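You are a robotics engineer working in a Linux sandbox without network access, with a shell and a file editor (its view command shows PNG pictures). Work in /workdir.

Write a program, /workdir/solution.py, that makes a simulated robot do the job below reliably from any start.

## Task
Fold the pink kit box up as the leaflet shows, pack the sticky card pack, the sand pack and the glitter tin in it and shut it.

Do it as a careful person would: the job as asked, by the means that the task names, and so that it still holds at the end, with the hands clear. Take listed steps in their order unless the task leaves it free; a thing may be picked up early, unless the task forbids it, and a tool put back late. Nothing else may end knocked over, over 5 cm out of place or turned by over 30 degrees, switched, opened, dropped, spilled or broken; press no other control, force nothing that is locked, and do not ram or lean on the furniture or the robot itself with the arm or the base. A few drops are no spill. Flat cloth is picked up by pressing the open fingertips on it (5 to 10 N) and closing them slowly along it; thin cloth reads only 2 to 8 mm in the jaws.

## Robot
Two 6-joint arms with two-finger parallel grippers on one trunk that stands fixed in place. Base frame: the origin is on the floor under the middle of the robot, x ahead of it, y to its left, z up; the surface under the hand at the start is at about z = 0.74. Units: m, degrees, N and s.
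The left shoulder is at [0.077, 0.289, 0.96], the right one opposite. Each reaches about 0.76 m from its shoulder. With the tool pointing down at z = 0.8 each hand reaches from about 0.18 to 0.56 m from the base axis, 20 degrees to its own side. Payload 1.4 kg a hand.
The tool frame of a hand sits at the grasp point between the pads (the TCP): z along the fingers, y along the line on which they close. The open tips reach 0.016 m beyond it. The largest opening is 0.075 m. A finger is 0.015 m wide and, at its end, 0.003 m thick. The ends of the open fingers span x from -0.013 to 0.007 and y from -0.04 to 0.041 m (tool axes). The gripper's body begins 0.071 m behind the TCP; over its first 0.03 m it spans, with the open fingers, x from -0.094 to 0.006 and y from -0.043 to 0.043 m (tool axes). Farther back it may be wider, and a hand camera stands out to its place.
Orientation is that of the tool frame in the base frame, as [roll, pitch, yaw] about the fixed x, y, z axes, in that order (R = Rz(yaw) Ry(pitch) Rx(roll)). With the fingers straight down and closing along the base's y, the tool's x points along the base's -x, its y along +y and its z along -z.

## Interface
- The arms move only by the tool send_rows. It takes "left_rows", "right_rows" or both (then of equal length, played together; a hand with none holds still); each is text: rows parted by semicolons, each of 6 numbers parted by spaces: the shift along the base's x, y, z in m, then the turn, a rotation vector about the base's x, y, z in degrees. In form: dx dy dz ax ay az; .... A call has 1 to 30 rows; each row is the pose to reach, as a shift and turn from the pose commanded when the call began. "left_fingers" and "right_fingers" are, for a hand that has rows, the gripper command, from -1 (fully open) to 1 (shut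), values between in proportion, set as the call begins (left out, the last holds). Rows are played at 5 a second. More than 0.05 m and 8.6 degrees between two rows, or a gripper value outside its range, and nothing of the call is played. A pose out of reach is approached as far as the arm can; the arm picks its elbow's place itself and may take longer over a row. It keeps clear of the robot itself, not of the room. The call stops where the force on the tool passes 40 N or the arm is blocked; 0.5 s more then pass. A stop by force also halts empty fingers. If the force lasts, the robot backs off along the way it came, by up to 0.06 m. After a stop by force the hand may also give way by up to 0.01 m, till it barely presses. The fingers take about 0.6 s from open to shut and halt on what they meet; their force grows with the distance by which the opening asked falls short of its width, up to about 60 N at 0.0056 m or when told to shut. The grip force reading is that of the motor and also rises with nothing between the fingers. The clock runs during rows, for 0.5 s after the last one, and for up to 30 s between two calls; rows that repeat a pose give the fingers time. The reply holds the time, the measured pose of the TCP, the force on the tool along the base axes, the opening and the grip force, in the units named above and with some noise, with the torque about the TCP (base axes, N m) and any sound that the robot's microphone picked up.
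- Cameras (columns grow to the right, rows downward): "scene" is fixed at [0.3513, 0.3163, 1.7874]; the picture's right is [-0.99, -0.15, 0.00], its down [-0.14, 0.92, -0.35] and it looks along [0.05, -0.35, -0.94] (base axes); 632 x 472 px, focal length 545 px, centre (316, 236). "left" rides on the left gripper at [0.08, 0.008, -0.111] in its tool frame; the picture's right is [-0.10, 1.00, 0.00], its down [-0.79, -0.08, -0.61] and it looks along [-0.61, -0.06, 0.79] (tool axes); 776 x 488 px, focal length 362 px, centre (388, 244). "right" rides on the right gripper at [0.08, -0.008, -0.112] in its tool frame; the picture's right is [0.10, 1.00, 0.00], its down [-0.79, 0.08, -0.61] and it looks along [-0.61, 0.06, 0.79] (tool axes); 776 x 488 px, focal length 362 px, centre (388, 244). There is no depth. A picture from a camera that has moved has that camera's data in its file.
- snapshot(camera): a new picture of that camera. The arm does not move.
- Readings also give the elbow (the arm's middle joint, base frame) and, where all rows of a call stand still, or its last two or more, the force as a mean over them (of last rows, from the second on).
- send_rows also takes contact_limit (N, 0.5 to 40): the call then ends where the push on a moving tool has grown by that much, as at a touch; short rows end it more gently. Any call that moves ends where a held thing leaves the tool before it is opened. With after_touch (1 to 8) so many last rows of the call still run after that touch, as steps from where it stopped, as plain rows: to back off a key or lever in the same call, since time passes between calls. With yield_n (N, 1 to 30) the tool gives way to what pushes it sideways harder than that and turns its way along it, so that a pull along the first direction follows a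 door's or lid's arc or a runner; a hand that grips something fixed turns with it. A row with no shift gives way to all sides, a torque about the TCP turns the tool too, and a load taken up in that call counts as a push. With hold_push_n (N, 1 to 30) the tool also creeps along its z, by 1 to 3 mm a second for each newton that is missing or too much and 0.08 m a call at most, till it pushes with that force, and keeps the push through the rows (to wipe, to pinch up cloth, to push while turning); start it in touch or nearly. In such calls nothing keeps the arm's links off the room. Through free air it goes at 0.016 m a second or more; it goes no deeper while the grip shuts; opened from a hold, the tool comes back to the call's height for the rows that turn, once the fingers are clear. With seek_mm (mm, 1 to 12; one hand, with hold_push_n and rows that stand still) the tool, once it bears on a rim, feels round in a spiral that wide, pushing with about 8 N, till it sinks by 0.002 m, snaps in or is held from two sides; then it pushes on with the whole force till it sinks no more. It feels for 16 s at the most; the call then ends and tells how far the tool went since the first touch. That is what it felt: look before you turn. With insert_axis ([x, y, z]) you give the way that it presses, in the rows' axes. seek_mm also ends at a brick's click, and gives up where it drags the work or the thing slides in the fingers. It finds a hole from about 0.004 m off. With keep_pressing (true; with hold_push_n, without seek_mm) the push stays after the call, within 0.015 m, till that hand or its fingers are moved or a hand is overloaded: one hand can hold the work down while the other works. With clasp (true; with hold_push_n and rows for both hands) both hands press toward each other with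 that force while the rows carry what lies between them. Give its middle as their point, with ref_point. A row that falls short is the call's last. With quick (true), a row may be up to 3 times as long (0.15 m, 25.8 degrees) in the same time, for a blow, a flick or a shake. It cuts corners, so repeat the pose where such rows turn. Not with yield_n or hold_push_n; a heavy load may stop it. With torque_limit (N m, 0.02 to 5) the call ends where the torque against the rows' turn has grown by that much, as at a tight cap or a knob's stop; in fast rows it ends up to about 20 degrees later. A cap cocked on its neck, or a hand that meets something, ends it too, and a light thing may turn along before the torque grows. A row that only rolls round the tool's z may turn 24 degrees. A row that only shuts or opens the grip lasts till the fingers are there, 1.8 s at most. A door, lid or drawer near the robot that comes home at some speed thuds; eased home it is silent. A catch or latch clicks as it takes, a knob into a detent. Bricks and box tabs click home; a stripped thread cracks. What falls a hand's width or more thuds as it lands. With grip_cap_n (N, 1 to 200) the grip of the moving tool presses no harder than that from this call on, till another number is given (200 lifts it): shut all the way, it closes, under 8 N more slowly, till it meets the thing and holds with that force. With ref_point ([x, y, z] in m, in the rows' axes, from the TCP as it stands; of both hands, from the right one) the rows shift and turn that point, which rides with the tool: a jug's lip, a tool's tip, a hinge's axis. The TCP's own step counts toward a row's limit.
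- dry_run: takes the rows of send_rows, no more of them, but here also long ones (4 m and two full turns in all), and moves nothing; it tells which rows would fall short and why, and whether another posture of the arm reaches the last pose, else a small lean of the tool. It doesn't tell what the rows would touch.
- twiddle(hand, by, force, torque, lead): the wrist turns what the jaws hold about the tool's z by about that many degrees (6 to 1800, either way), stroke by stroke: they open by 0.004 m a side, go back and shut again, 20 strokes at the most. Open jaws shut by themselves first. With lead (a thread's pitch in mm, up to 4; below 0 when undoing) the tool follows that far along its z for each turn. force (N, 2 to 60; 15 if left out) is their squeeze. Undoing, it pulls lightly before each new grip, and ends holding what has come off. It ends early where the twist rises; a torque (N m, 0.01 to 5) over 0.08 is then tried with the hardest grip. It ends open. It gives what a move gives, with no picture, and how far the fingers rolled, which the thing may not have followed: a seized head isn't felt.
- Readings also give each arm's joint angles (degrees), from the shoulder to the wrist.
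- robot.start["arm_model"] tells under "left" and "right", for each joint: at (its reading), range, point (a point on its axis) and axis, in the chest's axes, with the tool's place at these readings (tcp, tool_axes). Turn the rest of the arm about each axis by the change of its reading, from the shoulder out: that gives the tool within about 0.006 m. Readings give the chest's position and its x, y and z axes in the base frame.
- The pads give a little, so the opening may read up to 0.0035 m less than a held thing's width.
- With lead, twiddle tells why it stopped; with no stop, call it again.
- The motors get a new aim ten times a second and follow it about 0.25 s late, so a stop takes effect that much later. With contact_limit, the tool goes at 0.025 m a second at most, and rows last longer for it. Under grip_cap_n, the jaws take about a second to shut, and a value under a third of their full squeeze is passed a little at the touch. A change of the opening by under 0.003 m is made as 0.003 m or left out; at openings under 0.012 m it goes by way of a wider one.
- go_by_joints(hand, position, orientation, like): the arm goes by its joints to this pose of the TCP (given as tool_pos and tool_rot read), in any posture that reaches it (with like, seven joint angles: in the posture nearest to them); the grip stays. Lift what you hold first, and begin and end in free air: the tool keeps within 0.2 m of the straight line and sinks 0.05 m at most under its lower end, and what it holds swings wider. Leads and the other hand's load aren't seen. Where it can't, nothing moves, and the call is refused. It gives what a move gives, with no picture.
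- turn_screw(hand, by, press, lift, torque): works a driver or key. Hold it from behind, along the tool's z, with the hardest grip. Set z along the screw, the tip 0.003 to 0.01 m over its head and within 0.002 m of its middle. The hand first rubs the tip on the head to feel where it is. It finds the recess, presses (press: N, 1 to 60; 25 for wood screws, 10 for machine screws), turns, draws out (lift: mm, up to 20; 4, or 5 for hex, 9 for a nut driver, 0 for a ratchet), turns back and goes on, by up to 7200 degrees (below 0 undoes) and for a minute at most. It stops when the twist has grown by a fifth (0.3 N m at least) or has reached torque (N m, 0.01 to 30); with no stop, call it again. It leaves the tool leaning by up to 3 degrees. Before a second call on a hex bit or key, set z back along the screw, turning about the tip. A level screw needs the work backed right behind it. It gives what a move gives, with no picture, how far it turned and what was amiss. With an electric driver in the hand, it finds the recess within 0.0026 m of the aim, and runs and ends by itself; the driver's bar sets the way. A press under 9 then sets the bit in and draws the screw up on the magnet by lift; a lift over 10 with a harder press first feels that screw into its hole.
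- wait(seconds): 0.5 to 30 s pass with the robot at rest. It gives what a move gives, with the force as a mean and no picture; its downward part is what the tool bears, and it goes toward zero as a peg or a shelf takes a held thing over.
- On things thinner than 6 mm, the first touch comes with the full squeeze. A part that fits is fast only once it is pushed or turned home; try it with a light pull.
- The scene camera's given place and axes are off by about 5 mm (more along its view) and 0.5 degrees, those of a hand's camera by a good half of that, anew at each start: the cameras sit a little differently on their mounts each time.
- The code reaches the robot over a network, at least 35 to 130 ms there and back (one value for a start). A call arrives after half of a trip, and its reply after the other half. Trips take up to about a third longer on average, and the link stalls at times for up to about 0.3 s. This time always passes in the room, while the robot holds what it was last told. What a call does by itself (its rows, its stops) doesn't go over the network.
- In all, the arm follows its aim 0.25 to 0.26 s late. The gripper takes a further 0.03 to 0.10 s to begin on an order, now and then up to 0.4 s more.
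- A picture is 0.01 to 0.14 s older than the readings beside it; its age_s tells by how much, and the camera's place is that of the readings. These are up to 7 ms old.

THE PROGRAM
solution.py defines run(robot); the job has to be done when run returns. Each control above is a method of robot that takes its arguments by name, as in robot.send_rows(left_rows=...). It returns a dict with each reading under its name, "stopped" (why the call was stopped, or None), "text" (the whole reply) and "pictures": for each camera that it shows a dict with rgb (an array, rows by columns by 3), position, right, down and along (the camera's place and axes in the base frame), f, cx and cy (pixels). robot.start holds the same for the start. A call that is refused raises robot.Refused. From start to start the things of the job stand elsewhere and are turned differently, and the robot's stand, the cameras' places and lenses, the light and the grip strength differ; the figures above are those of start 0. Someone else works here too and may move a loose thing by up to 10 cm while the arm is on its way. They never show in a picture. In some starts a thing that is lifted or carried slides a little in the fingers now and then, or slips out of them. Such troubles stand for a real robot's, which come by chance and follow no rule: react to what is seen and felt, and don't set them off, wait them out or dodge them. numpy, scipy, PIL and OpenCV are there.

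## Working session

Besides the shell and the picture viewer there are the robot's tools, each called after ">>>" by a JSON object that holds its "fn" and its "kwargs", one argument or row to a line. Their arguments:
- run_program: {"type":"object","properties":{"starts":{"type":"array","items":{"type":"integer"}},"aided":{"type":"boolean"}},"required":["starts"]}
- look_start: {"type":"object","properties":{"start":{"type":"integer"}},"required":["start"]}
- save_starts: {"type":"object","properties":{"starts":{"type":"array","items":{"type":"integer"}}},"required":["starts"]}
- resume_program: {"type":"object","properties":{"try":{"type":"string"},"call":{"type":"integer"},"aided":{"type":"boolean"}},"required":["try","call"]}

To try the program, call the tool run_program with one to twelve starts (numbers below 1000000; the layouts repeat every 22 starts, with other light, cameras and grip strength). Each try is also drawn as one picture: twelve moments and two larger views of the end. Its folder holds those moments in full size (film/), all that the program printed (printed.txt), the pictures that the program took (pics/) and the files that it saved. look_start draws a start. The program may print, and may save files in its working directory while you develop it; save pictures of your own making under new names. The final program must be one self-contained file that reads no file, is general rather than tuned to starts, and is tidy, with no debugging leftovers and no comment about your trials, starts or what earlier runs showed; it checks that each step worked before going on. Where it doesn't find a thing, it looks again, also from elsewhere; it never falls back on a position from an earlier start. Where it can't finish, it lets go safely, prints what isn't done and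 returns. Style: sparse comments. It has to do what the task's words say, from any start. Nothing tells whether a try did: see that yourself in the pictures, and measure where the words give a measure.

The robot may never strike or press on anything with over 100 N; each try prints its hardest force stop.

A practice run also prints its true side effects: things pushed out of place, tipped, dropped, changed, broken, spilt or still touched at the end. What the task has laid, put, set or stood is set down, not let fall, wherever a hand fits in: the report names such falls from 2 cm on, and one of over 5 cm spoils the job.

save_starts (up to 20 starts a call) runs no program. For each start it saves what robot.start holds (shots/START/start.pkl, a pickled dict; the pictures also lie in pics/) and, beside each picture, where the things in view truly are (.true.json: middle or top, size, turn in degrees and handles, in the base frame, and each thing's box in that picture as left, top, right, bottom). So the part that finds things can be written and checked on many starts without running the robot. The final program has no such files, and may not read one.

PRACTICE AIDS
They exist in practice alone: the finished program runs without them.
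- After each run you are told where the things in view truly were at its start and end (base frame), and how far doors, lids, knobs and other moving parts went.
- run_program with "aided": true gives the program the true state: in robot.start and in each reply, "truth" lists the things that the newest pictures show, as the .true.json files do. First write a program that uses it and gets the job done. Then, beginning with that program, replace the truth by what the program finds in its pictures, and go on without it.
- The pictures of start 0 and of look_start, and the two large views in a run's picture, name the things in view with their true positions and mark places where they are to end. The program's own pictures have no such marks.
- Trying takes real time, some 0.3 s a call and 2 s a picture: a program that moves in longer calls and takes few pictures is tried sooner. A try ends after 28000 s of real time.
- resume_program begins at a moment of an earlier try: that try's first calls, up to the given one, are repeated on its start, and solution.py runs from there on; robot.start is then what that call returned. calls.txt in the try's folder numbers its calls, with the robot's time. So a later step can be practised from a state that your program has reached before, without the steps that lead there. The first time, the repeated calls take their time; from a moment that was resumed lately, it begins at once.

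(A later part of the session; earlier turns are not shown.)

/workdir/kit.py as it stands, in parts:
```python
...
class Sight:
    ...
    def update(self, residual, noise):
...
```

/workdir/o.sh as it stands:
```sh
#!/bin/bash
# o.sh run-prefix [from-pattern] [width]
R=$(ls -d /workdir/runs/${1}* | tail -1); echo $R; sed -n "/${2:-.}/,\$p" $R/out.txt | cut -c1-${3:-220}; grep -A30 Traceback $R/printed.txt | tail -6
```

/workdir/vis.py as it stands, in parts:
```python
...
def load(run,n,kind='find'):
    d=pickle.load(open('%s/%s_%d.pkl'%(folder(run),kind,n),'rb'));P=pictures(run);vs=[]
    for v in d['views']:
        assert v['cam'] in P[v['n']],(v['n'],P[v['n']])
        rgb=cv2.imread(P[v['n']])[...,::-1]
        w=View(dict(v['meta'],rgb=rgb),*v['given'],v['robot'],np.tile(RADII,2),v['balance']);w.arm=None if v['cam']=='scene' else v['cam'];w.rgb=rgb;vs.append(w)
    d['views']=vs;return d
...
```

>>> {"fn": "run_program", "kwargs": {
  "starts": [0,17,5,10],
  "aided": true
}}

```text
start 0: the program ran to its end; ended at 287 s after 195 calls; force stops 0; side effects: kit box right side is still touched; kit box left side is still touched; picture: runs/072_start0/film.png
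truly, at the start (base frame, m): pink kit box middle [0.51, -0.084, 0.741], turned -17.0 degrees; sticky card pack middle [0.283, -0.243, 0.748], turned 75.0 degrees; pink kit box inside top [0.51, -0.083, 0.743], turned -17.0 degrees; sand pack middle [0.356, 0.245, 0.749], turned -153.0 degrees; glitter tin middle [0.323, 0.147, 0.749], turned -90.0 degrees; pink kit box left front ear middle [0.387, -0.145, 0.741], turned to -0.0 degrees (shut 90.0, open 0.0); pink kit box left side middle [0.415, -0.055, 0.741], turned to -0.0 degrees (shut 90.0, open 0.0); pink kit box left back ear middle [0.443, 0.032, 0.741], turned to 0.0 degrees (shut 90.0, open 0.0); pink kit box left lid wing middle [0.479, 0.115, 0.741], turned to 0.0 degrees (shut 90.0, open 0.0); pink kit box front wall middle [0.482, -0.172, 0.741], turned to -0.0 degrees (shut 90.0, open 0.0); pink kit box wall top middle [0.475, -0.197, 0.741], turned to -0.0 degrees (shut 90.0, open 0.0); pink kit box inner wall middle [0.467, -0.221, 0.741], turned to 0.0 degrees (shut 90.0, open 0.0); pink kit box back wall middle [0.537, 0.003, 0.741], turned to -0.0 degrees (shut 90.0, open 0.0); pink kit box lid middle [0.563, 0.086, 0.741], turned to 0.0 degrees (shut 90.0, open 0.0); pink kit box right front ear middle [0.576, -0.204, 0.741], turned to -0.0 degrees (shut 90.0, open 0.0); pink kit box lid flap middle [0.587, 0.164, 0.741], turned to 0.0 degrees (shut 90.0, open 0.0)
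truly, at the end (base frame, m): pink kit box middle [0.397, -0.083, 0.752], turned -40.0 degrees; sticky card pack middle [0.352, -0.445, 0.748], turned 76.0 degrees; pink kit box inside top [0.398, -0.081, 0.753], turned -40.0 degrees; sand pack middle [0.414, 0.388, 0.749], turned -152.0 degrees; pink kit box left side middle [0.321, -0.02, 0.741], turned to 7.9 degrees (shut 90.0, open 0.0); pink kit box right side middle [0.472, -0.145, 0.766], turned to 1.8 degrees (shut 90.0, open 0.0); pink kit box left back ear middle [0.379, 0.05, 0.742], turned to 0.1 degrees (shut 90.0, open 0.0); pink kit box right back ear middle [0.53, -0.075, 0.766], turned to 0.0 degrees (shut 90.0, open 0.0); pink kit box right front ear middle [0.412, -0.218, 0.766], turned to 0.0 degrees (shut 90.0, open 0.0); pink kit box left front ear middle [0.261, -0.093, 0.742], turned to 0.0 degrees (shut 90.0, open 0.0); pink kit box back wall middle [0.455, -0.012, 0.753], turned to 2.4 degrees (shut 90.0, open 0.0); pink kit box front wall middle [0.338, -0.153, 0.752], turned to 1.1 degrees (shut 90.0, open 0.0); pink kit box wall top middle [0.322, -0.173, 0.753], turned to 0.0 degrees (shut 90.0, open 0.0); pink kit box inner wall middle [0.306, -0.193, 0.753], turned to 0.0 degrees (shut 90.0, open 0.0); pink kit box left lid wing middle [0.443, 0.113, 0.745], turned to 0.6 degrees (shut 90.0, open 0.0); pink kit box right lid wing middle [0.579, 0.001, 0.769], turned to 0.1 degrees (shut 90.0, open 0.0)
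truly, parts that move: pink kit box left front ear turns from 90 (shut) to 0 (open) degrees: -0 at the start, -0 to -0 on the way, 0 at the end; pink kit box left side turns from 90 (shut) to 0 (open) degrees: -0 at the start, -0 to 7.9 on the way, 7.9 at the end; pink kit box left back ear turns from 90 (shut) to 0 (open) degrees: 0 at the start, 0 to 0.1 on the way, 0.1 at the end; pink kit box left lid wing turns from 90 (shut) to 0 (open) degrees: 0 at the start, 0 to 0.6 on the way, 0.6 at the end; pink kit box front wall turns from 90 (shut) to 0 (open) degrees: -0 at the start, -0 to 1.1 on the way, 1.1 at the end; pink kit box wall top turns from 90 (shut) to 0 (open) degrees: -0 at the start, -0 to -0 on the way, 0 at the end; pink kit box inner wall turns from 90 (shut) to 0 (open) degrees: 0 at the start, 0 to 0 on the way, 0 at the end; pink kit box back wall turns from 90 (shut) to 0 (open) degrees: -0 at the start, -0 to 2.4 on the way, 2.4 at the end

start 17: the program ran to its end; ended at 384 s after 252 calls; force stops 0; side effects: none; picture: runs/072_start17/film.png
truly, at the start (base frame, m): pink kit box middle [0.483, -0.165, 0.741], turned -11.0 degrees; sticky card pack middle [0.376, -0.447, 0.748], turned -148.0 degrees; pink kit box inside top [0.483, -0.163, 0.743], turned -11.0 degrees; sand pack middle [0.451, 0.235, 0.749], turned -87.0 degrees; glitter tin middle [0.524, 0.25, 0.749], turned -32.0 degrees; pink kit box left front ear middle [0.367, -0.238, 0.741], turned to -0.0 degrees (shut 90.0, open 0.0); pink kit box left side middle [0.386, -0.145, 0.741], turned to -0.0 degrees (shut 90.0, open 0.0); pink kit box front wall middle [0.465, -0.255, 0.741], turned to -0.0 degrees (shut 90.0, open 0.0); pink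 kit box wall top middle [0.46, -0.28, 0.741], turned to -0.0 degrees (shut 90.0, open 0.0); pink kit box inner wall middle [0.455, -0.305, 0.741], turned to 0.0 degrees (shut 90.0, open 0.0); pink kit box left back ear middle [0.404, -0.056, 0.741], turned to 0.0 degrees (shut 90.0, open 0.0); pink kit box left lid wing middle [0.432, 0.03, 0.741], turned to 0.0 degrees (shut 90.0, open 0.0); pink kit box back wall middle [0.501, -0.075, 0.741], turned to -0.0 degrees (shut 90.0, open 0.0); pink kit box right front ear middle [0.562, -0.277, 0.741], turned to -0.0 degrees (shut 90.0, open 0.0); pink kit box right side middle [0.58, -0.184, 0.741], turned to -0.0 degrees (shut 90.0, open 0.0); pink kit box lid middle [0.518, 0.01, 0.741], turned to 0.0 degrees (shut 90.0, open 0.0)
truly, at the end (base frame, m): pink kit box middle [0.394, -0.094, 0.742], turned -33.0 degrees; sticky card pack middle [0.376, -0.447, 0.748], turned -148.0 degrees; pink kit box inside top [0.395, -0.093, 0.743], turned -33.0 degrees; sand pack middle [0.414, 0.382, 0.749], turned -88.0 degrees; glitter tin middle [0.442, 0.492, 0.749], turned -32.0 degrees; pink kit box inner wall middle [0.316, -0.214, 0.742], turned to -0.0 degrees (shut 90.0, open 0.0); pink kit box wall top middle [0.33, -0.193, 0.742], turned to -0.0 degrees (shut 90.0, open 0.0); pink kit box right front ear middle [0.426, -0.227, 0.742], turned to 0.1 degrees (shut 90.0, open 0.0); pink kit box front wall middle [0.344, -0.171, 0.742], turned to 0.6 degrees (shut 90.0, open 0.0); pink kit box left front ear middle [0.26, -0.12, 0.742], turned to 0.1 degrees (shut 90.0, open 0.0); pink kit box right side middle [0.477, -0.148, 0.742], turned to 1.0 degrees (shut 90.0, open 0.0); pink kit box left lid wing middle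 [0.418, 0.106, 0.742], turned to 0.8 degrees (shut 90.0, open 0.0); pink kit box left side middle [0.311, -0.04, 0.741], turned to -0.0 degrees (shut 90.0, open 0.0); pink kit box left back ear middle [0.361, 0.036, 0.742], turned to 0.1 degrees (shut 90.0, open 0.0); pink kit box lid flap middle [0.536, 0.124, 0.742], turned to 0.1 degrees (shut 90.0, open 0.0); pink kit box lid middle [0.491, 0.055, 0.742], turned to -0.1 degrees (shut 90.0, open 0.0)
truly, parts that move: pink kit box left front ear turns from 90 (shut) to 0 (open) degrees: -0 at the start, -0 to 0.1 on the way, 0.1 at the end; pink kit box left side turns from 90 (shut) to 0 (open) degrees: -0 at the start, -0 to 10.5 on the way, -0 at the end; pink kit box front wall turns from 90 (shut) to 0 (open) degrees: -0 at the start, -0 to 1.1 on the way, 0.6 at the end; pink kit box wall top turns from 90 (shut) to 0 (open) degrees: -0 at the start, -0 to -0 on the way, -0 at the end; pink kit box inner wall turns from 90 (shut) to 0 (open) degrees: 0 at the start, 0 to 0 on the way, -0 at the end; pink kit box left back ear turns from 90 (shut) to 0 (open) degrees: 0 at the start, 0 to 0.1 on the way, 0.1 at the end; pink kit box left lid wing turns from 90 (shut) to 0 (open) degrees: 0 at the start, 0 to 0.8 on the way, 0.8 at the end; pink kit box back wall turns from 90 (shut) to 0 (open) degrees: -0 at the start, -0 to 3 on the way, 0 at the end

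start 5: the program ran to its end; ended at 398 s after 250 calls; force stops 0; side effects: none; picture: runs/072_start5/film.png
truly, at the start (base frame, m): pink kit box middle [0.474, 0.082, 0.741], turned 131.0 degrees; sticky card pack middle [0.524, -0.185, 0.748], turned 169.0 degrees; pink kit box inside top [0.472, 0.081, 0.743], turned 131.0 degrees; sand pack middle [0.502, 0.346, 0.749], turned 119.0 degrees; glitter tin middle [0.271, 0.233, 0.749], turned 71.0 degrees; pink kit box right side middle [0.408, 0.157, 0.741], turned to -0.0 degrees (shut 90.0, open 0.0); pink kit box right back ear middle [0.34, 0.097, 0.741], turned to 0.0 degrees (shut 90.0, open 0.0); pink kit box right lid wing middle [0.279, 0.03, 0.741], turned to 0.0 degrees (shut 90.0, open 0.0); pink kit box lid flap middle [0.278, -0.089, 0.741], turned to 0.0 degrees (shut 90.0, open 0.0); pink kit box right front ear middle [0.48, 0.219, 0.741], turned to -0.0 degrees (shut 90.0, open 0.0); pink kit box lid middle [0.339, -0.035, 0.741], turned to 0.0 degrees (shut 90.0, open 0.0); pink kit box back wall middle [0.405, 0.022, 0.741], turned to -0.0 degrees (shut 90.0, open 0.0); pink kit box left lid wing middle [0.396, -0.104, 0.741], turned to 0.0 degrees (shut 90.0, open 0.0); pink kit box front wall middle [0.543, 0.142, 0.741], turned to -0.0 degrees (shut 90.0, open 0.0); pink kit box wall top middle [0.562, 0.159, 0.741], turned to -0.0 degrees (shut 90.0, open 0.0); pink kit box left back ear middle [0.47, -0.052, 0.741], turned to 0.0 degrees (shut 90.0, open 0.0)
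truly, at the end (base frame, m): pink kit box middle [0.429, 0.104, 0.742], turned 122.0 degrees; sticky card pack middle [0.453, -0.462, 0.748], turned 168.0 degrees; pink kit box inside top [0.427, 0.103, 0.743], turned 122.0 degrees; sand pack middle [0.42, 0.381, 0.749], turned 118.0 degrees; glitter tin middle [0.309, 0.394, 0.749], turned 74.0 degrees; pink kit box right side middle [0.387, 0.17, 0.764], turned to 84.1 degrees (shut 90.0, open 0.0); pink kit box right front ear middle [0.463, 0.225, 0.763], turned to -11.4 degrees (shut 90.0, open 0.0); pink kit box right back ear middle [0.307, 0.126, 0.763], turned to -11.7 degrees (shut 90.0, open 0.0); pink kit box front wall middle [0.506, 0.153, 0.742], turned to 0.1 degrees (shut 90.0, open 0.0); pink kit box left lid wing middle [0.323, -0.068, 0.742], turned to 1.4 degrees (shut 90.0, open 0.0); pink kit box wall top middle [0.528, 0.166, 0.742], turned to -0.0 degrees (shut 90.0, open 0.0); pink kit box right lid wing middle [0.228, 0.082, 0.742], turned to 0.2 degrees (shut 90.0, open 0.0); pink kit box inner wall middle [0.55, 0.18, 0.742], turned to -0.0 degrees (shut 90.0, open 0.0); pink kit box back wall middle [0.351, 0.055, 0.742], turned to 0.0 degrees (shut 90.0, open 0.0); pink kit box left back ear middle [0.401, -0.024, 0.756], turned to 0.2 degrees (shut 90.0, open 0.0); pink kit box lid flap middle [0.208, -0.035, 0.741], turned to 0.0 degrees (shut 90.0, open 0.0)
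truly, parts that move: pink kit box right side turns from 90 (shut) to 0 (open) degrees: -0 at the start, -0 to 148.7 on the way, 84.1 at the end; pink kit box right back ear turns from 90 (shut) to 0 (open) degrees: 0 at the start, -28.5 to 0 on the way, -11.7 at the end; pink kit box right lid wing turns from 90 (shut) to 0 (open) degrees: 0 at the start, 0 to 0.2 on the way, 0.2 at the end; pink kit box lid flap turns from 90 (shut) to 0 (open) degrees: 0 at the start, 0 to 0 on the way, 0 at the end; pink kit box right front ear turns from 90 (shut) to 0 (open) degrees: -0 at the start, -28.1 to -0 on the way, -11.4 at the end; pink kit box lid turns from 90 (shut) to 0 (open) degrees: 0 at the start, 0 to 2.3 on the way, -0 at the end; pink kit box back wall turns from 90 (shut) to 0 (open) degrees: -0 at the start, -0.6 to 9.4 on the way, 0 at the end; pink kit box left lid wing turns from 90 (shut) to 0 (open) degrees: 0 at the start, 0 to 3.9 on the way, 1.4 at the end

start 10: the program ran to its end; ended at 229 s after 153 calls; force stops 0; side effects: none; picture: runs/072_start10/film.png
truly, at the start (base frame, m): pink kit box middle [0.395, -0.048, 0.741], turned 69.0 degrees; sticky card pack middle [0.284, -0.226, 0.748], turned 124.0 degrees; pink kit box inside top [0.393, -0.048, 0.743], turned 69.0 degrees; sand pack middle [0.308, 0.267, 0.749], turned -37.0 degrees; glitter tin middle [0.645, 0.271, 0.749], turned -159.0 degrees; pink kit box left back ear middle [0.274, -0.107, 0.741], turned to 0.0 degrees (shut 90.0, open 0.0); pink kit box left side middle [0.359, -0.141, 0.741], turned to -0.0 degrees (shut 90.0, open 0.0); pink kit box right back ear middle [0.346, 0.077, 0.741], turned to 0.0 degrees (shut 90.0, open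 0.0); pink kit box right lid wing middle [0.259, 0.1, 0.741], turned to 0.0 degrees (shut 90.0, open 0.0); pink kit box back wall middle [0.31, -0.015, 0.741], turned to -0.0 degrees (shut 90.0, open 0.0); pink kit box left lid wing middle [0.194, -0.065, 0.741], turned to 0.0 degrees (shut 90.0, open 0.0); pink kit box lid middle [0.229, 0.017, 0.741], turned to -0.0 degrees (shut 90.0, open 0.0); pink kit box right side middle [0.431, 0.044, 0.741], turned to -0.0 degrees (shut 90.0, open 0.0); pink kit box left front ear middle [0.447, -0.175, 0.741], turned to -0.0 degrees (shut 90.0, open 0.0); pink kit box front wall middle [0.481, -0.082, 0.741], turned to -0.0 degrees (shut 90.0, open 0.0); pink kit box wall top middle [0.505, -0.091, 0.741], turned to -0.0 degrees (shut 90.0, open 0.0)
truly, at the end (base frame, m): pink kit box middle [0.395, -0.048, 0.741], turned 69.0 degrees; sticky card pack middle [0.336, -0.453, 0.748], turned 124.0 degrees; pink kit box inside top [0.393, -0.048, 0.743], turned 69.0 degrees; sand pack middle [0.298, 0.388, 0.749], turned -37.0 degrees; glitter tin middle [0.697, 0.331, 0.749], turned -161.0 degrees; pink kit box left side middle [0.359, -0.141, 0.741], turned to -0.0 degrees (shut 90.0, open 0.0); pink kit box left front ear middle [0.447, -0.175, 0.741], turned to -0.0 degrees (shut 90.0, open 0.0); pink kit box left back ear middle [0.274, -0.107, 0.741], turned to 0.0 degrees (shut 90.0, open 0.0); pink kit box right lid wing middle [0.259, 0.1, 0.741], turned to 0.0 degrees (shut 90.0, open 0.0); pink kit box right back ear middle [0.346, 0.077, 0.741], turned to 0.0 degrees (shut 90.0, open 0.0); pink kit box front wall middle [0.481, -0.082, 0.741], turned to -0.0 degrees (shut 90.0, open 0.0); pink kit box left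 lid wing middle [0.194, -0.065, 0.741], turned to 0.0 degrees (shut 90.0, open 0.0); pink kit box right side middle [0.431, 0.044, 0.741], turned to -0.0 degrees (shut 90.0, open 0.0); pink kit box wall top middle [0.505, -0.091, 0.741], turned to -0.0 degrees (shut 90.0, open 0.0); pink kit box inner wall middle [0.528, -0.101, 0.741], turned to 0.0 degrees (shut 90.0, open 0.0); pink kit box back wall middle [0.31, -0.015, 0.741], turned to -0.0 degrees (shut 90.0, open 0.0)
truly, parts that move: pink kit box left back ear turns from 90 (shut) to 0 (open) degrees: 0 at the start, 0 to 0 on the way, 0 at the end; pink kit box left side turns from 90 (shut) to 0 (open) degrees: -0 at the start, -0 to -0 on the way, -0 at the end; pink kit box right back ear turns from 90 (shut) to 0 (open) degrees: 0 at the start, 0 to 0 on the way, 0 at the end; pink kit box right lid wing turns from 90 (shut) to 0 (open) degrees: 0 at the start, 0 to 0 on the way, 0 at the end; pink kit box back wall turns from 90 (shut) to 0 (open) degrees: -0 at the start, -0 to -0 on the way, -0 at the end; pink kit box left lid wing turns from 90 (shut) to 0 (open) degrees: 0 at the start, 0 to 0 on the way, 0 at the end; pink kit box lid turns from 90 (shut) to 0 (open) degrees: -0 at the start, -0 to -0 on the way, -0 at the end; pink kit box right side turns from 90 (shut) to 0 (open) degrees: -0 at the start, -0 to -0 on the way, -0 at the end
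```

```bash
cd /workdir; for s in 0 17 5 10; do ./o.sh 072_start$s . 230; done
```

```text
/workdir/runs/072_start0
#1 go:1211>survey BOX=[510 -84 741 -17 0] scp=[283 -243 748 75 0] sp=[356 245 749 -153 0] gt=[323 147 749 -90 0]
#5 learn scene True 1.00 [-5.5 -5.5 -3.8] [ 0.4 -0.4  0. ] 
#9 learn left True 0.99 [-0.7 -2.   6. ] [-1.7  2.2 -0.3] 
#13 learn left True 0.73 [-0.3  0.2  1.2] [-0.4 -0.4  0. ] 
#17 learn left True 0.92 [-1.5 -1.1  1.4] [0.5 0.4 0.1] 
#22 learn left True 0.90 [ 1.3 -0.4 -0.3] [ 0.1 -0.3  0.2] 
#27 learn left True 0.94 [-1.1 -1.2  0.8] [ 0.1 -0.1 -0.1] 
#31 learn left True 0.93 [-0.2  0.4 -0.9] [-0.2  0.  -0.1] 
#35 learn left True 0.90 [-0.2 -0.5 -1.3] [-0.   0.2  0. ] 
#39 learn right True 0.86 [ 2.  -5.1  1.1] [-0.2  0.4  2.7] 
#42 learn right True 0.83 [-4.4 -2.2 -2.5] [-0.5 -0.1  0. ] 
#46 learn right True 0.90 [1.7 1.9 0.8] [ 0.  -0.1 -0.2] 
#48 settle:365>survey R e[-4 -6 -8] F[0 0 10] g75.0
#49 settle:365>survey R e[-2 -3 -4] F[0 -2 20] g75.0
#50 learn right True 0.89 [ 2.1 -4.7 -1. ] [-0.3  0.2 -0. ] 
#54 learn right True 0.94 [ 0.2 -1.   0.6] [ 0.1 -0.   0.2] 
#58 learn right True 0.80 [-0.2  0.4  0.7] [ 0.2  0.  -0. ] 
#62 learn right True 0.95 [-0.1  1.4 -0.2] [ 0.1 -0.   0.3] 
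gauge [-7.8 -5.8  0. ] -0.7515337435666218
left [-0.5  0.7 -0.1  0.8 -3.2  0.1  1.7 -1.8 -2.7  0.2 -1.  -1.  -2.2 -0.8] [-1.8 -1.2 -0.9  0.3 -0.2  0.1]
right [-0.4  0.8 -0.5  0.4 -0.4 -3.2 -6.  -0.2 -2.7 -0.1 -1.  -1.4 -2.  -0.5] [-2.6 -2.5  2.8  0.3 -0.1 -0. ]
=== #64 clear_table  t=113 real=96 [502 -90 -18]
#67 spot sp None [352 239 207 740] err [3 0] 0 
#71 spot sp left [352 239 207 740] err [4 0] 0 
#76 spot sp left [353 239 207 740] err [5 0] 0 
#83 transfer:1955>clear_table L e[1 1 -2] F[0 0 9] g39.4 sp=[415 389 779 -152 1]
#84 settle:365>transfer L e[-1 -2 -2] F[0 1 6] g39.4 sp=[412 388 779 -153 0]
#86 transfer:1960>clear_table L e[-1 -2 1] F[0 1 -4] g39.4 sp=[412 388 759 -152 1]
#89 transfer:1962>clear_table L e[0 -1 0] F[0 1 3] g39.4 sp=[413 388 750 -152 0]
#95 look slr 0.94 moved[0 1] 0.1 err[0 1] -1  
=== #96 clear_table  t=150 real=136 [502 -89 -18]
#99 spot scp None [275 -249 73 740] err [0 0] -2 
#103 spot scp right [277 -248 75 740] err [1 0] 0 
#108 spot scp right [276 -248 75 740] err [1 1] 0 
#114 transfer:1955>clear_table R e[0 0 0] F[0 0 3] g51.3 scp=[349 -446 779 75 1]
#115 transfer:1960>clear_table R e[-1 -1 1] F[1 -1 -5] g51.3 scp=[348 -446 758 75 0]
#116 settle:365>transfer R e[0 0 -2] F[0 0 2] g51.3 scp=[349 -445 755 76 0]
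#118 transfer:1962>clear_table R e[0 1 0] F[0 0 -1] g51.3 scp=[350 -445 748 76 1]
#124 look slr 0.94 moved[3 -1] 0.1 err[3 0] -1  
=== #125 clear_table  t=188 real=172 [505 -91 -18]
#128 spot gt None [317 141 0 740] err [2 0] -90 
#132 spot gt left [318 141 0 740] err [3 0] -90 
#137 spot gt left [318 141 0 740] err [3 -1] -90 
#144 transfer:1955>clear_table L e[0 1 0] F[1 -1 3] g35.9 gt=[304 399 781 -88 0]
#147 transfer:1960>clear_table L e[-1 -2 -1] F[0 0 -1] g35.9 gt=[301 397 759 -89 1]
#150 transfer:1962>clear_table L e[-2 -1 0] F[1 0 3] g35.9 gt=[301 397 750 -89 0]
#156 look slr 0.94 moved[-3 1] -0.2 err[0 1] -1  
=== #157 fold_sides  t=234 real=217 [502 -89 -18]
#159 look l 0.92 moved[0 1] -0.2 err[-1 2] -1  
#160 land:1252>drag L e[-9 2 -6] F[-3 0 26] g0.0
#161 settle:365>land L e[-3 0 -6] F[-4 0 20] g0.0
#166 look r 0.93 moved[2 -3] -0.1 err[1 0] -1  
#172 drag:1554>fold_sides L e[0 3 1] F[0 0 1] g0.0 R e[12 3 1] F[-3 -1 3] g0.0 q[31 33 117 16 79 3] miss[-0.  -0.4 -0.  -1.5  2.  -0.2] BOX=[398 -83 742 -39 0]
#173 drag:1556>fold_sides L e[2 5 -3] F[-4 -3 13] g0.0 R e[6 6 -4] F[-2 -3 7] g0.0
#178 look slr 0.94 moved[37 17] 12.6 err[1 1] -1  
#180 look l 0.93 moved[-1 1] 0.3 err[0 1] -1  
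#187 look r 0.92 moved[0 -1] -0.2 err[0 1] -1  
#192 lever:1569>fold_sides R e[11 1 2] F[-3 0 1] g75.0
#194 lever:1578>fold_sides L e[-4 0 0] F[4 -1 -15] g0.0 R e[19 1 -59] F[-29 -9 47] g75.0 q[17 38 98 26 70 -24] miss[-3.1  9.2 -1.  -5.  -4.7 -1.2] BOX=[397 -83 752 -40 8] ls=8 bw=2 SHORT right hand out of reach, approached as far 
Traceback (most recent call last):
  File "/workdir/dev.py", line 95, in main
    log('LEFT',then(j) if then else j.work())
                                    ~~~~~~^^
  File "/workdir/kit.py", line 2023, in work
    self.attempt(step)
    ~~~~~~~~~~~~^^^^^^
  File "/workdir/dev.py", line 79, in attempt
    S.attempt(self,logged)
    ~~~~~~~~~^^^^^^^^^^^^^
  File "/workdir/kit.py", line 2011, in attempt
    step()
    ~~~~^^
  File "/workdir/dev.py", line 76, in logged
    try: step()
         ~~~~^^
  File "/workdir/kit.py", line 1606, in fold_sides
    self.lever(*plan)
    ~~~~~~~~~~^^^^^^^
  File "/workdir/kit.py", line 1578, in lever
    self.link.together(arm, holder, map(lifting, np.r_[.6, 1.2, 2, 3.2, 4.6, np.linspace(7, 26, 9)]))
    ~~~~~~~~~~~~~~~~~~^^^^^^^^^^^^^^^^^^^^^^^^^^^^^^^^^^^^^^^^^^^^^^^^^^^^^^^^^^^^^^^^^^^^^^^^^^^^^^^
  File "/workdir/kit.py", line 454, in together
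    self.play(paths, {one: grip})
    ~~~~~~~~~^^^^^^^^^^^^^^^^^^^^
  File "/workdir/kit.py", line 427, in play
    self.anchor(arm)
    ~~~~~~~~~~~^^^^^
  File "/workdir/kit.py", line 434, in anchor
    self.heard(self.robot.go_by_joints(
               ~~~~~~~~~~~~~~~~~~~~~~~^
  File "/workdir/dev.py", line 26, in call
    r=getattr(s.r,name)(**kw);S.n+=1
Refused: it found no way there; nothing moved

END t=287 real=284 calls=194 lfe=0 ls=8 fw=1 wt=0 iw=0 lbe=0 bw=2 rfe=0 llw=1 rs=2 l=0 rbe=0 rlw=0 lf=0
/workdir/runs/072_start17
#1 go:1211>survey BOX=[483 -165 741 -11 0] scp=[376 -447 748 -148 0] sp=[451 235 749 -87 0] gt=[524 250 749 -32 0]
#5 learn scene True 0.99 [ 5.5  0.8 -0.1] [0.1 0.5 0. ] 
#9 learn left True 0.90 [ -7.7 -17.6   5.2] [ 0.2 -0.3  2.5] 
#13 learn left True 0.92 [-0.6 -1.6  3.8] [-0.2 -0.5  0.1] 
#17 learn left True 0.92 [ 1.6 -1.5  0.8] [ 0.4 -0.2 -0.1] 
#21 learn left True 0.87 [ 1.1  2.2 -0.7] [0.1 0.  0.1] 
#25 learn left True 0.90 [-2.8 -0.9  0.7] [-0.2  0.1 -0.1] 
#29 learn left True 0.94 [ 0.3 -0.9  0.9] [0.2 0.  0. ] 
#33 learn left True 0.98 [ 0.7  1.4 -1. ] [-0.   0.2  0.1] 
#38 learn right True 0.97 [15.1 -8.6  0.1] [ 0.1  3.7 -5.2] 
#42 learn right True 0.99 [ 8.6  1.6 -2.1] [0.8 1.  1. ] 
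#46 learn right True 0.99 [-3.9  0.4 -0.5] [-0.8  0.1 -0. ] 
#50 learn right True 0.93 [0.3 3.9 0.1] [-0.1  0.4  0. ] 
#55 learn right True 1.00 [ 1.9 -0.5  1.5] [ 0.1 -0.1  0.1] 
#59 learn right True 0.94 [ 0.1 -1.5 -0.9] [-0.   0.3  0.1] 
#63 learn right True 0.99 [ 0.8 -2.1  0.1] [-0.  -0.3 -0.3] 
gauge [-5.1  0.3  0. ] -0.5095815500486083
left [ 0.5  0.4 -0.1 -0.3  1.4  2.9 -3.1 -1.3 -1.   0.1 -0.8 -0.8 -1.1 -0.3] [ 3.4 -1.2 -4.2  0.2  0.2  0.2]
right [ 0.   0.9 -0.5  4.1 -1.5  4.9 13.2 -6.  -5.3 -0.2 -1.2 -2.  -2.3 -0.6] [ 0.1 -1.2  1.9 -0.  -0.3  0.1]
=== #65 clear_table  t=112 real=92 [478 -165 -12]
#68 spot sp None NONE 
#71 spot sp left NONE 
#76 spot sp left NONE 
#81 go:1211>search R e[-2 0 -8] F[2 4 30] g75.0
#81 spot sp right NONE 
#86 spot sp left NONE 
#91 spot sp right NONE 
#96 spot sp left [447 234 272 740] err [1 -2] -1 
#100 spot sp left [448 235 272 740] err [2 -1] -1 
#105 spot sp left [448 233 272 740] err [2 -2] -1 
#112 transfer:1955>clear_table L e[0 1 -1] F[0 0 1] g39.3 sp=[412 382 779 -87 0]
#115 transfer:1960>clear_table L e[-2 -1 0] F[1 -1 -4] g39.3 sp=[411 381 757 -88 1]
#118 transfer:1962>clear_table L e[1 1 1] F[0 0 1] g39.3 sp=[413 381 750 -88 0]
#124 look slr 0.97 moved[0 1] 0.2 err[0 1] -0  
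=== #125 clear_table  t=202 real=177 [478 -164 -11]
#128 spot scp None [373 -448 29 740] err [2 -2] -3 
#132 spot scp right [372 -448 31 740] err [1 -1] -1 
#137 look slr 0.97 moved[0 -1] -0.4 err[0 0] -1  
=== #138 clear_table  t=224 real=194 [478 -165 -12]
#141 spot gt None NONE 
#146 spot gt left [519 249 0 740] err [0 -1] 32 
#150 spot gt left [521 250 0 740] err [2 -1] 32 
#155 spot gt left [521 247 0 740] err [2 -4] 32 
#160 transfer:1955>clear_table L e[0 1 1] F[0 1 -7] g35.7 gt=[442 493 779 -32 0]
#162 transfer:1960>clear_table L e[-2 0 2] F[1 0 -2] g35.7 gt=[441 492 760 -33 1]
#163 settle:365>transfer L e[-1 0 -1] F[0 0 -2] g35.7 gt=[441 492 757 -33 1]
#164 settle:365>transfer L e[2 0 -1] F[0 1 -7] g35.7 gt=[444 493 756 -32 1]
#165 transfer:1962>clear_table L e[0 0 1] F[0 0 -2] g35.7 gt=[442 492 750 -32 0]
#168 go:1211>rest L e[0 6 2] F[4 -6 -16] g43.8
#172 look slr 0.97 moved[1 2] 0.3 err[1 1] -0  
=== #173 fold_sides  t=281 real=245 [479 -163 -11]
#175 look l 0.88 moved[-3 0] -0.6 err[-2 2] -1  
#182 look r 0.95 moved[-1 -1] 0.8 err[-3 0] -0  
#188 drag:1554>fold_sides L e[-1 2 3] F[1 -1 -4] g0.0 R e[1 1 2] F[-1 0 -4] g0.0 BOX=[394 -94 742 -33 0]
#194 look slr 0.93 moved[31 -3] 13.2 err[1 0] -0  
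#196 look l 0.89 moved[-1 0] 0.1 err[1 0] -0  
#203 look r 0.99 moved[0 -3] 0.6 err[1 -3] 0  
#208 lever:1569>fold_sides R e[12 2 1] F[-4 -2 5] g75.0
#210 lever:1578>fold_sides L e[-1 -1 1] F[3 0 -19] g0.0 R e[18 1 -55] F[-31 -9 41] g75.0 q[18 37 100 25 69 -39] miss[-2.8  9.3 -2.  -3.7 -4.5 -1.3] BOX=[393 -94 753 -33 9] ls=9 bw=3 rs=2 SHORT right hand out of reach, approached a
#211 anchor:434>lever BOX=[394 -94 741 -33 0] ls=0 bw=0
!!! FAILED the arm fell short of a pose fold_sides:1606>lever:1578>together:454>play:429
#217 go:1211>rest R e[3 -1 3] F[0 6 -16] g75.0
#221 look slr 0.93 moved[1 3] -0.5 err[1 0] 0  
=== #222 fold_sides  t=348 real=329 [390 -95 -33]
#224 look l 0.87 moved[-1 0] -0.3 err[1 -1] -0  
#231 look r 0.99 moved[-1 -2] 0.3 err[0 -3] 0  
#236 lever:1569>fold_sides R e[8 2 2] F[-2 -1 2] g75.0
#238 lever:1578>fold_sides L e[-1 2 0] F[3 -1 -20] g0.0 R e[23 2 -56] F[-35 -11 48] g75.0 q[18 36 101 23 69 -38] miss[-3.   9.4 -1.9 -4.4 -4.1 -1.9] BOX=[393 -94 753 -33 9] ls=9 bw=3 SHORT right hand out of reach, approached as fa
#239 anchor:434>lever BOX=[393 -93 756 -33 11]
#240 anchor:434>lever BOX=[394 -94 742 -33 0] ls=0 bw=0
!!! FAILED the arm fell short of a pose fold_sides:1606>lever:1578>together:454>play:429
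#251 look slr 0.95 moved[3 3] -0.4 err[3 0] -0  
=== #252 fold_sides  t=384 real=369 [392 -95 -33]
halted
END t=384 real=369 calls=252 lfe=0 ls=-0 fw=1 wt=-0 iw=-0 lbe=0 bw=0 rfe=0 rs=1 llw=1 l=-0 lf=0 rlw=0 rbe=0
/workdir/runs/072_start5
#1 go:1211>survey BOX=[474 82 741 131 0] scp=[524 -185 748 169 0] sp=[502 346 749 119 0] gt=[271 233 749 71 0]
#5 learn scene True 1.00 [ 2.6 -0.4  0.8] [-0.   0.1 -0. ] 
#8 learn left True 0.97 [ -0.3 -14.2   0.3] [1.4 4.2 0.9] 
#12 learn left True 0.92 [ 7.4  0.4 -0.8] [ 0.3 -1.   0.5] 
#16 learn left True 0.90 [-1.1 -1.4  0.6] [ 0.  -0.1  0.4] 
#21 learn left True 0.90 [-0.2 -1.7  1.1] [-0.  -0.3  0.3] 
#25 learn left True 0.92 [-3.9 -1.3  1.1] [-0.2 -0.4 -0.1] 
#29 learn left True 0.94 [1.3 1.4 0.9] [-0.   0.2 -0.2] 
#33 learn left True 0.92 [2.4 0.9 1.1] [0.  0.1 0. ] 
#38 learn right True 0.99 [-9.9  0.8 -3.2] [ 3.6 -1.4 -0.1] 
#42 learn right True 0.99 [-0.5 -2.2  2. ] [-0.  -0.4  0.1] 
#46 learn right True 0.98 [-4.5  5.9  1.4] [0.4 0.2 0. ] 
#51 learn right True 0.93 [ 1.1 -2.4 -1.6] [-0.1  0.1  0.1] 
#55 learn right True 0.95 [-0.6  1.2  0.8] [-0.4 -0.3 -0. ] 
#59 learn right True 0.91 [-0.3  0.7 -0.1] [0.2 0.1 0. ] 
#63 learn right True 1.00 [0.8 0.2 0.7] [-0.   0.  -0.1] 
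gauge [-7.3 -0.6  0. ] 0.6441252809410685
left [-0.7  0.6  0.1  3.9 -0.1  0.4 10.  -4.9 -4.  -0.1 -0.9 -2.2 -2.1 -0.5] [-2.4 -2.8  4.9  0.3  0.2  0. ]
right [ -0.5   0.9  -0.2  -3.2  -2.9  -0.4 -15.   -3.3  -0.4  -0.2  -1.1  -1.2  -1.8  -0.7] [-4.2  1.2  3.5  0.2 -0.2 -0. ]
=== #65 clear_table  t=112 real=95 [467 81 132]
#68 spot sp None [492 344 119 740] err [-2 -1] 0 
#72 spot sp left [491 344 119 740] err [-4 -1] 0 
#77 spot sp left [492 344 119 740] err [-3 -1] 0 
#84 transfer:1955>clear_table L e[2 2 -1] F[0 0 -1] g39.2 sp=[418 381 777 118 1]
#85 settle:365>transfer L e[-1 -1 -1] F[1 0 -1] g39.2 sp=[421 381 777 118 0]
#87 transfer:1960>clear_table L e[1 1 0] F[0 0 0] g39.2 sp=[419 381 758 119 0]
#89 settle:365>transfer L e[1 1 -2] F[-1 0 4] g39.2 sp=[419 381 755 118 0]
#90 transfer:1962>clear_table L e[2 0 0] F[-1 0 1] g39.2 sp=[419 381 749 118 0]
#96 look slr 0.92 moved[2 -2] 0.1 err[2 -2] 1  
=== #97 clear_table  t=151 real=136 [467 84 132]
#100 spot scp None [520 -184 168 740] err [3 1] -1 
#104 spot scp right [519 -186 169 740] err [2 0] 0 
#108 spot scp right [519 -185 169 740] err [2 1] 0 
#115 transfer:1955>clear_table R e[0 1 -1] F[0 0 3] g51.2 scp=[453 -464 779 168 1]
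#118 transfer:1960>clear_table R e[3 2 -1] F[-1 0 1] g51.2 scp=[451 -462 757 168 0]
#119 settle:365>transfer R e[-2 0 0] F[0 -1 -1] g51.2 scp=[455 -463 757 168 0]
#121 transfer:1962>clear_table R e[2 0 0] F[0 0 1] g51.2 scp=[453 -462 748 168 0]
#127 look slr 0.92 moved[-3 2] -0.2 err[-1 0] 1  
=== #128 clear_table  t=195 real=176 [467 80 132]
#131 spot gt None [263 229 0 740] err [-1 -3] -71 
#135 spot gt left [263 230 0 740] err [-1 -2] -71 
#137 go:1211>transfer L e[3 2 0] F[-2 0 -4] g61.0 gt=[275 175 749 70 0]
#138 settle:365>transfer L e[0 -2 0] F[-2 1 -2] g61.0 gt=[276 148 749 74 0]
#140 spot gt left NONE 
!!! FAILED the left hand missed its grip clear_table:1976>transfer:1953>pinch:1265
#153 look slr 0.92 moved[2 -1] 0.4 err[1 0] 1  
=== #154 clear_table  t=241 real=214 [466 83 132]
#157 spot gt left [268 146 0 740] err [-1 -1] -74 
#161 spot gt left [271 146 0 740] err [2 -1] -74 
#166 spot gt left [269 143 0 740] err [0 -4] -74 
#173 transfer:1955>clear_table L e[2 -1 -1] F[-1 1 1] g36.0 gt=[310 396 780 75 0]
#176 transfer:1960>clear_table L e[0 3 -1] F[0 -1 4] g36.0 gt=[307 392 759 74 1]
#177 settle:365>transfer L e[1 -2 -1] F[0 0 2] g36.0 gt=[310 395 758 74 0]
#179 transfer:1962>clear_table L e[0 1 0] F[0 0 1] g36.0 gt=[308 394 750 74 0]
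#185 look slr 0.91 moved[-1 1] -0.1 err[1 1] 1  
=== #186 fold_sides  t=291 real=260 [466 81 132]
#188 look r 0.87 moved[-2 3] -0.1 err[-1 4] 1  
#193 lever:1566>fold_sides R e[0 -4 0] F[1 8 -5] g0.0 BOX=[477 84 742 131 0]
#195 look l 0.86 moved[0 -3] -0.7 err[0 4] 0  
#200 lever:1569>fold_sides L e[12 3 1] F[-3 0 -3] g75.0 q[17 39 106 26 86 57] miss[-0.1 -0.   0.2  2.   0.6 -0.5]
#202 lever:1578>fold_sides L e[-2 3 0] F[-7 -1 -2] g75.0 R e[2 -4 0] F[3 5 -10] g0.0 BOX=[482 79 774 131 25] bw=7 llw=2 rs=5 ls=24
#204 lever:1581>fold_sides L e[0 2 -1] F[1 -1 5] g75.0 R e[1 -4 0] F[1 7 -6] g0.0 BOX=[477 84 748 131 5] bw=0 rs=1 ls=5
#205 lever:1584>fold_sides L e[1 -1 -3] F[3 0 5] g75.0 BOX=[485 76 782 131 31] bw=9 rs=4 ls=31 fw=2
#206 lever:1586>fold_sides L e[-2 -2 -2] F[7 0 6] g2.0 BOX=[486 75 785 131 34] rs=12 ls=34
#209 lever:1590>fold_sides R e[0 -1 0] F[2 2 2] g0.0 BOX=[487 72 791 130 31] l=2 bw=3 ls=20
#211 lever:1594>fold_sides L e[-8 -2 0] F[3 0 4] g2.0 BOX=[484 80 743 130 1] l=0 bw=0 rs=84 ls=16
#212 carry:1436>stroke L e[-4 3 -1] F[1 -1 4] g2.0 BOX=[441 83 750 60 6] rs=80
#213 settle:365>carry L e[-2 0 -1] F[1 0 0] g2.0 BOX=[441 86 750 59 6]
#214 settle:365>carry L e[-1 2 -2] F[1 0 3] g2.0 BOX=[439 89 749 59 5]
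#215 carry:1439>stroke L e[-1 1 2] F[1 0 -6] g2.0 BOX=[439 89 744 59 2] rs=86
#216 overfold:1463>stroke L e[-4 0 0] F[2 -1 -3] g3.4 BOX=[440 82 741 59 0] rbe=-9 rs=144 rfe=-9
#217 overfold:1464>stroke rbe=-28 rs=149 rfe=-28
#218 overfold:1465>stroke L e[2 -1 0] F[0 0 -3] g2.0 BOX=[444 90 743 59 1] rbe=-12 rs=87 rfe=-11
#219 carry:1436>stroke L e[2 2 -1] F[-1 0 -1] g2.0 BOX=[439 77 750 119 5] rs=84
#220 settle:365>carry L e[-1 1 -1] F[0 0 2] g2.0 BOX=[442 75 750 120 5]
#222 carry:1439>stroke L e[2 0 0] F[-1 1 0] g2.0 BOX=[440 75 743 120 1] rs=87
#224 grip:368>release L e[0 0 -1] F[0 0 2] g26.0 rs=84
#229 look slr 0.94 moved[1 -5] 0.1 err[0 0] 1  
=== #230 fold_sides  t=373 real=383 [434 73 120]
#232 look r 0.95 moved[0 2] -0.0 err[0 2] 1  
#235 take:1448>stroke R e[0 3 -1] F[1 -2 -1] g26.0 BOX=[438 79 742 120 0]
#236 take:1452>stroke R e[2 1 5] F[0 -1 -3] g2.0 BOX=[437 82 742 120 0] ls=34
#238 take:1454>stroke R e[13 -1 8] F[-2 -3 -7] g2.0 q[36 51 78 26 90 8] miss[ 0.1 -0.7 -0.1  0.2 -3.3  0.8] BOX=[433 90 742 120 0] ls=84
#239 grip:368>take R e[2 0 4] F[-1 -2 -4] g8.6 BOX=[425 101 742 122 0] ls=45
#240 settle:365>take R e[1 -1 3] F[0 -2 -6] g8.8 ls=43
#241 settle:365>take R e[-2 0 -1] F[0 1 5] g9.2 ls=37
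#242 grip:368>pinch R e[0 -4 4] F[0 -1 -3] g6.4 BOX=[428 103 741 122 0] ls=43
!!! FAILED the right hand missed its grip fold_sides:1598>stroke:1472>take:1460>pinch:1265
#243 let_go:1278 R e[2 -1 3] F[-1 -1 -4] g6.0 ls=46
#244 grip:368>let_go R e[3 -1 3] F[-1 -2 -5] g27.8 ls=39
#249 look slr 0.98 moved[28 -8] 2.5 err[-3 -1] 1  
=== #250 fold_sides  t=398 real=412 [424 101 123]
halted
END t=398 real=412 calls=250 rlw=0 lf=0 l=-0 rbe=-12 bw=0 llw=1 lbe=0 rs=84 ls=39 rfe=-11 fw=0 wt=-0 iw=-0 lfe=0
/workdir/runs/072_start10
#1 go:1211>survey BOX=[395 -48 741 69 0] scp=[284 -226 748 124 0] sp=[308 267 749 -37 0] gt=[645 271 749 -159 0]
#5 learn scene True 0.84 [4.3 0.4 0. ] [-0.   0.3 -0. ] 
#8 learn left True 0.93 [-0.6 -1.9  0.8] [-1.2 -1.4 -2.4] 
#12 learn left True 0.90 [1.4 0.6 0.5] [0.4 0.  0.4] 
#16 learn left True 0.90 [ 1.9  0.4 -0.6] [-0.2 -0.7  0.2] 
#20 learn left True 0.87 [-3.6  0.6  0.2] [-0.2 -0.3  0.4] 
#24 learn left True 0.99 [ 1.1  3.  -1.1] [ 0.1 -0.1  0.1] 
#28 learn left True 0.96 [0.8 0.4 0.5] [ 0.1 -0.2  0. ] 
#32 learn left True 0.97 [1.7 0.7 1. ] [-0.   0.3 -0.1] 
#37 learn right True 0.88 [0.9 1.9 9.5] [ 0.4  0.7 -1.6] 
#41 learn right True 0.84 [-4.9  0.6 -0.3] [-0.5 -0.1 -0.1] 
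#45 learn right True 0.93 [ 3.9 -3.5  2.3] [-0.3  0.1  0.2] 
#50 learn right True 0.95 [-0.2  1.3  1.2] [ 0.2 -0.1 -0.1] 
#53 learn right True 0.86 [ 0.6 -1.   0. ] [-0.1 -0.3 -0.1] 
#57 learn right True 0.92 [-1.   2.7 -0.7] [-0.2  0.   0.1] 
#61 learn right True 0.91 [ 0.2 -1.   0.9] [-0.   0.1 -0. ] 
gauge [1.3 2.1 0. ] -0.4465027510238855
left [ 0.3  0.6 -0.1 -1.7  0.3 -1.7 -2.2  1.4 -0.3  0.  -1.  -2.  -2.2 -0.4] [-2.1 -1.7  3.1  0.2 -0.1  0.2]
right [-0.   0.7 -0.6  0.2 -0.4  1.5  2.9  1.2 -1.8 -0.1 -0.8 -1.  -1.2 -0.6] [ 3.7  0.6 -6.3 -0.2 -0.1 -0. ]
=== #63 clear_table  t=111 real=93 [396 -46 69]
#66 spot sp None [309 270 323 740] err [0 0] 0 
#70 spot sp left [311 269 322 740] err [2 0] -1 
#75 spot sp left [311 269 323 740] err [2 0] 0 
#82 transfer:1955>clear_table L e[2 -1 -1] F[-1 0 4] g39.4 sp=[299 388 780 -37 1]
#85 transfer:1960>clear_table L e[-2 1 -1] F[0 -1 6] g39.4 sp=[296 386 758 -38 1]
#87 transfer:1962>clear_table L e[-1 2 0] F[0 0 0] g39.4 sp=[296 387 749 -38 1]
#93 look slr 0.84 moved[1 -3] -0.0 err[1 -3] -0  
=== #94 clear_table  t=148 real=133 [399 -45 69]
#97 spot scp None [286 -223 125 740] err [1 1] 1 
#101 spot scp right [287 -222 124 740] err [2 2] 0 
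#106 spot scp right [288 -223 124 740] err [2 1] 0 
#113 transfer:1955>clear_table R e[-2 -2 -2] F[1 0 7] g51.2 scp=[338 -455 779 123 1]
#114 settle:365>transfer R e[0 1 -2] F[0 0 2] g51.2 scp=[335 -454 779 124 0]
#116 transfer:1960>clear_table R e[-1 2 -2] F[0 -1 4] g51.2 scp=[334 -453 757 124 0]
#117 settle:365>transfer R e[0 -1 -1] F[0 0 3] g51.2 scp=[337 -454 757 123 0]
#119 transfer:1962>clear_table R e[0 0 -1] F[1 0 -1] g51.2 scp=[336 -453 748 124 0]
#125 look slr 0.85 moved[-1 0] -0.4 err[1 -2] -1  
=== #126 clear_table  t=194 real=176 [398 -46 68]
#129 spot gt None [645 272 0 740] err [-1 -1] -21 
#133 spot gt left [647 272 0 740] err [1 -1] -21 
#135 go:1211>transfer L e[3 0 0] F[-1 1 1] g61.0 gt=[684 316 750 -159 0]
#136 settle:365>transfer L e[-2 -2 1] F[1 -1 -4] g61.0 gt=[697 331 749 -161 0]
#138 spot gt left [700 331 0 740] err [1 -2] -19 
!!! FAILED the glitter tin has been moved clear_table:1976>transfer:1946
#143 look slr 0.85 moved[1 0] 0.4 err[1 -2] -0  
=== #144 clear_table  t=218 real=197 [398 -45 69]
#148 spot gt left [701 330 0 740] err [2 -3] -19 
!!! FAILED no hand can take the glitter tin there clear_table:1976>transfer:1936
#152 look slr 0.84 moved[1 -1] 0.2 err[2 -2] -0  
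=== #153 clear_table  t=229 real=207 [399 -45 69]
halted
END t=229 real=207 calls=153 lbe=0 ls=-0 bw=-0 llw=0 l=-0 lfe=-0 fw=-0 rbe=0 rs=-0 wt=-0 rlw=0 rfe=-0 iw=0 lf=-0
```

```bash
cd /workdir && ls runs/072_start0 | head -30; sed -n 190,197p runs/072_start0/calls.txt | cut -c1-900; grep -n "short" runs/072_start0/printed.txt | head -3; cat > tmp/lay.py <<'E'
import json,glob
for k in range(22):
    T={}
    for c in('scene','left','right'): T.update({t['name']:t for t in json.load(open('/workdir/shots/%d/pics/000_%s.true.json'%(k,c)))['things']})
    print(k,*['%s(%.2f %.2f)'%(n[:7],*t['centre'][:2]) for n,t in T.items() if not n.startswith('pink kit box ')])
E
python3 tmp/lay.py
```

```text
calls.txt
film
film.png
find_124.pkl
find_156.pkl
find_159.pkl
find_166.pkl
find_178.pkl
find_180.pkl
find_187.pkl
find_95.pkl
learn_13.pkl
learn_17.pkl
learn_22.pkl
learn_27.pkl
learn_31.pkl
learn_35.pkl
learn_39.pkl
learn_42.pkl
learn_46.pkl
learn_5.pkl
learn_50.pkl
learn_54.pkl
learn_58.pkl
learn_62.pkl
learn_9.pkl
out.txt
pics
printed.txt
solution.py
190 281.2 s send_rows
191 282.6 s send_rows
192 284.3 s send_rows
193 285.1 s send_rows
194 287.3 s send_rows
0 pink ki(0.51 -0.08) sticky (0.28 -0.24) sand pa(0.36 0.24) glitter(0.32 0.15)
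1 pink ki(0.42 -0.04) sticky (0.37 -0.35) sand pa(0.61 0.26) glitter(0.38 0.23)
2 pink ki(0.46 0.06) sticky (0.56 -0.27) sand pa(0.29 0.19) glitter(0.41 0.31)
3 pink ki(0.34 -0.06) sticky (0.31 -0.34) sand pa(0.36 0.36) glitter(0.58 0.17)
4 pink ki(0.51 -0.07) sticky (0.39 -0.34) sand pa(0.62 0.32) glitter(0.53 0.27)
5 pink ki(0.47 0.08) sticky (0.52 -0.18) sand pa(0.50 0.35) glitter(0.27 0.23)
6 pink ki(0.47 -0.12) sticky (0.48 -0.35) sand pa(0.59 0.30) glitter(0.39 0.24)
7 pink ki(0.51 -0.12) sticky (0.49 -0.41) sand pa(0.33 0.14) glitter(0.61 0.23)
8 pink ki(0.43 0.01) sticky (0.59 -0.17) sand pa(0.59 0.26) glitter(0.35 0.32)
9 pink ki(0.41 0.01) sticky (0.31 -0.22) sand pa(0.27 0.34) glitter(0.36 0.25)
10 pink ki(0.40 -0.05) sticky (0.28 -0.23) sand pa(0.31 0.27) glitter(0.65 0.27)
11 pink ki(0.40 -0.17) sticky (0.27 -0.38) sand pa(0.57 0.29) glitter(0.39 0.08)
12 pink ki(0.45 -0.12) sticky (0.28 -0.31) sand pa(0.43 0.08) glitter(0.27 0.01)
13 pink ki(0.40 -0.12) sticky (0.34 -0.38) sand pa(0.56 0.17) glitter(0.42 0.17)
14 pink ki(0.48 0.01) sticky (0.42 -0.28) sand pa(0.56 0.22) glitter(0.61 0.35)
15 pink ki(0.50 0.07) sticky (0.55 -0.21) sand pa(0.51 0.36) glitter(0.46 0.27)
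16 pink ki(0.35 0.00) sticky (0.30 -0.17) sand pa(0.27 0.22) glitter(0.36 0.28)
17 pink ki(0.48 -0.17) sticky (0.38 -0.45) sand pa(0.45 0.23) glitter(0.52 0.25)
18 pink ki(0.36 -0.02) sticky (0.45 -0.21) sand pa(0.41 0.20) glitter(0.61 0.14)
19 pink ki(0.38 -0.00) sticky (0.37 -0.21) sand pa(0.33 0.31) glitter(0.57 0.26)
20 pink ki(0.42 -0.01) sticky (0.36 -0.32) sand pa(0.25 0.20) glitter(0.42 0.26)
21 pink ki(0.31 -0.12) sticky (0.35 -0.37) sand pa(0.41 0.09) glitter(0.27 0.14)
```

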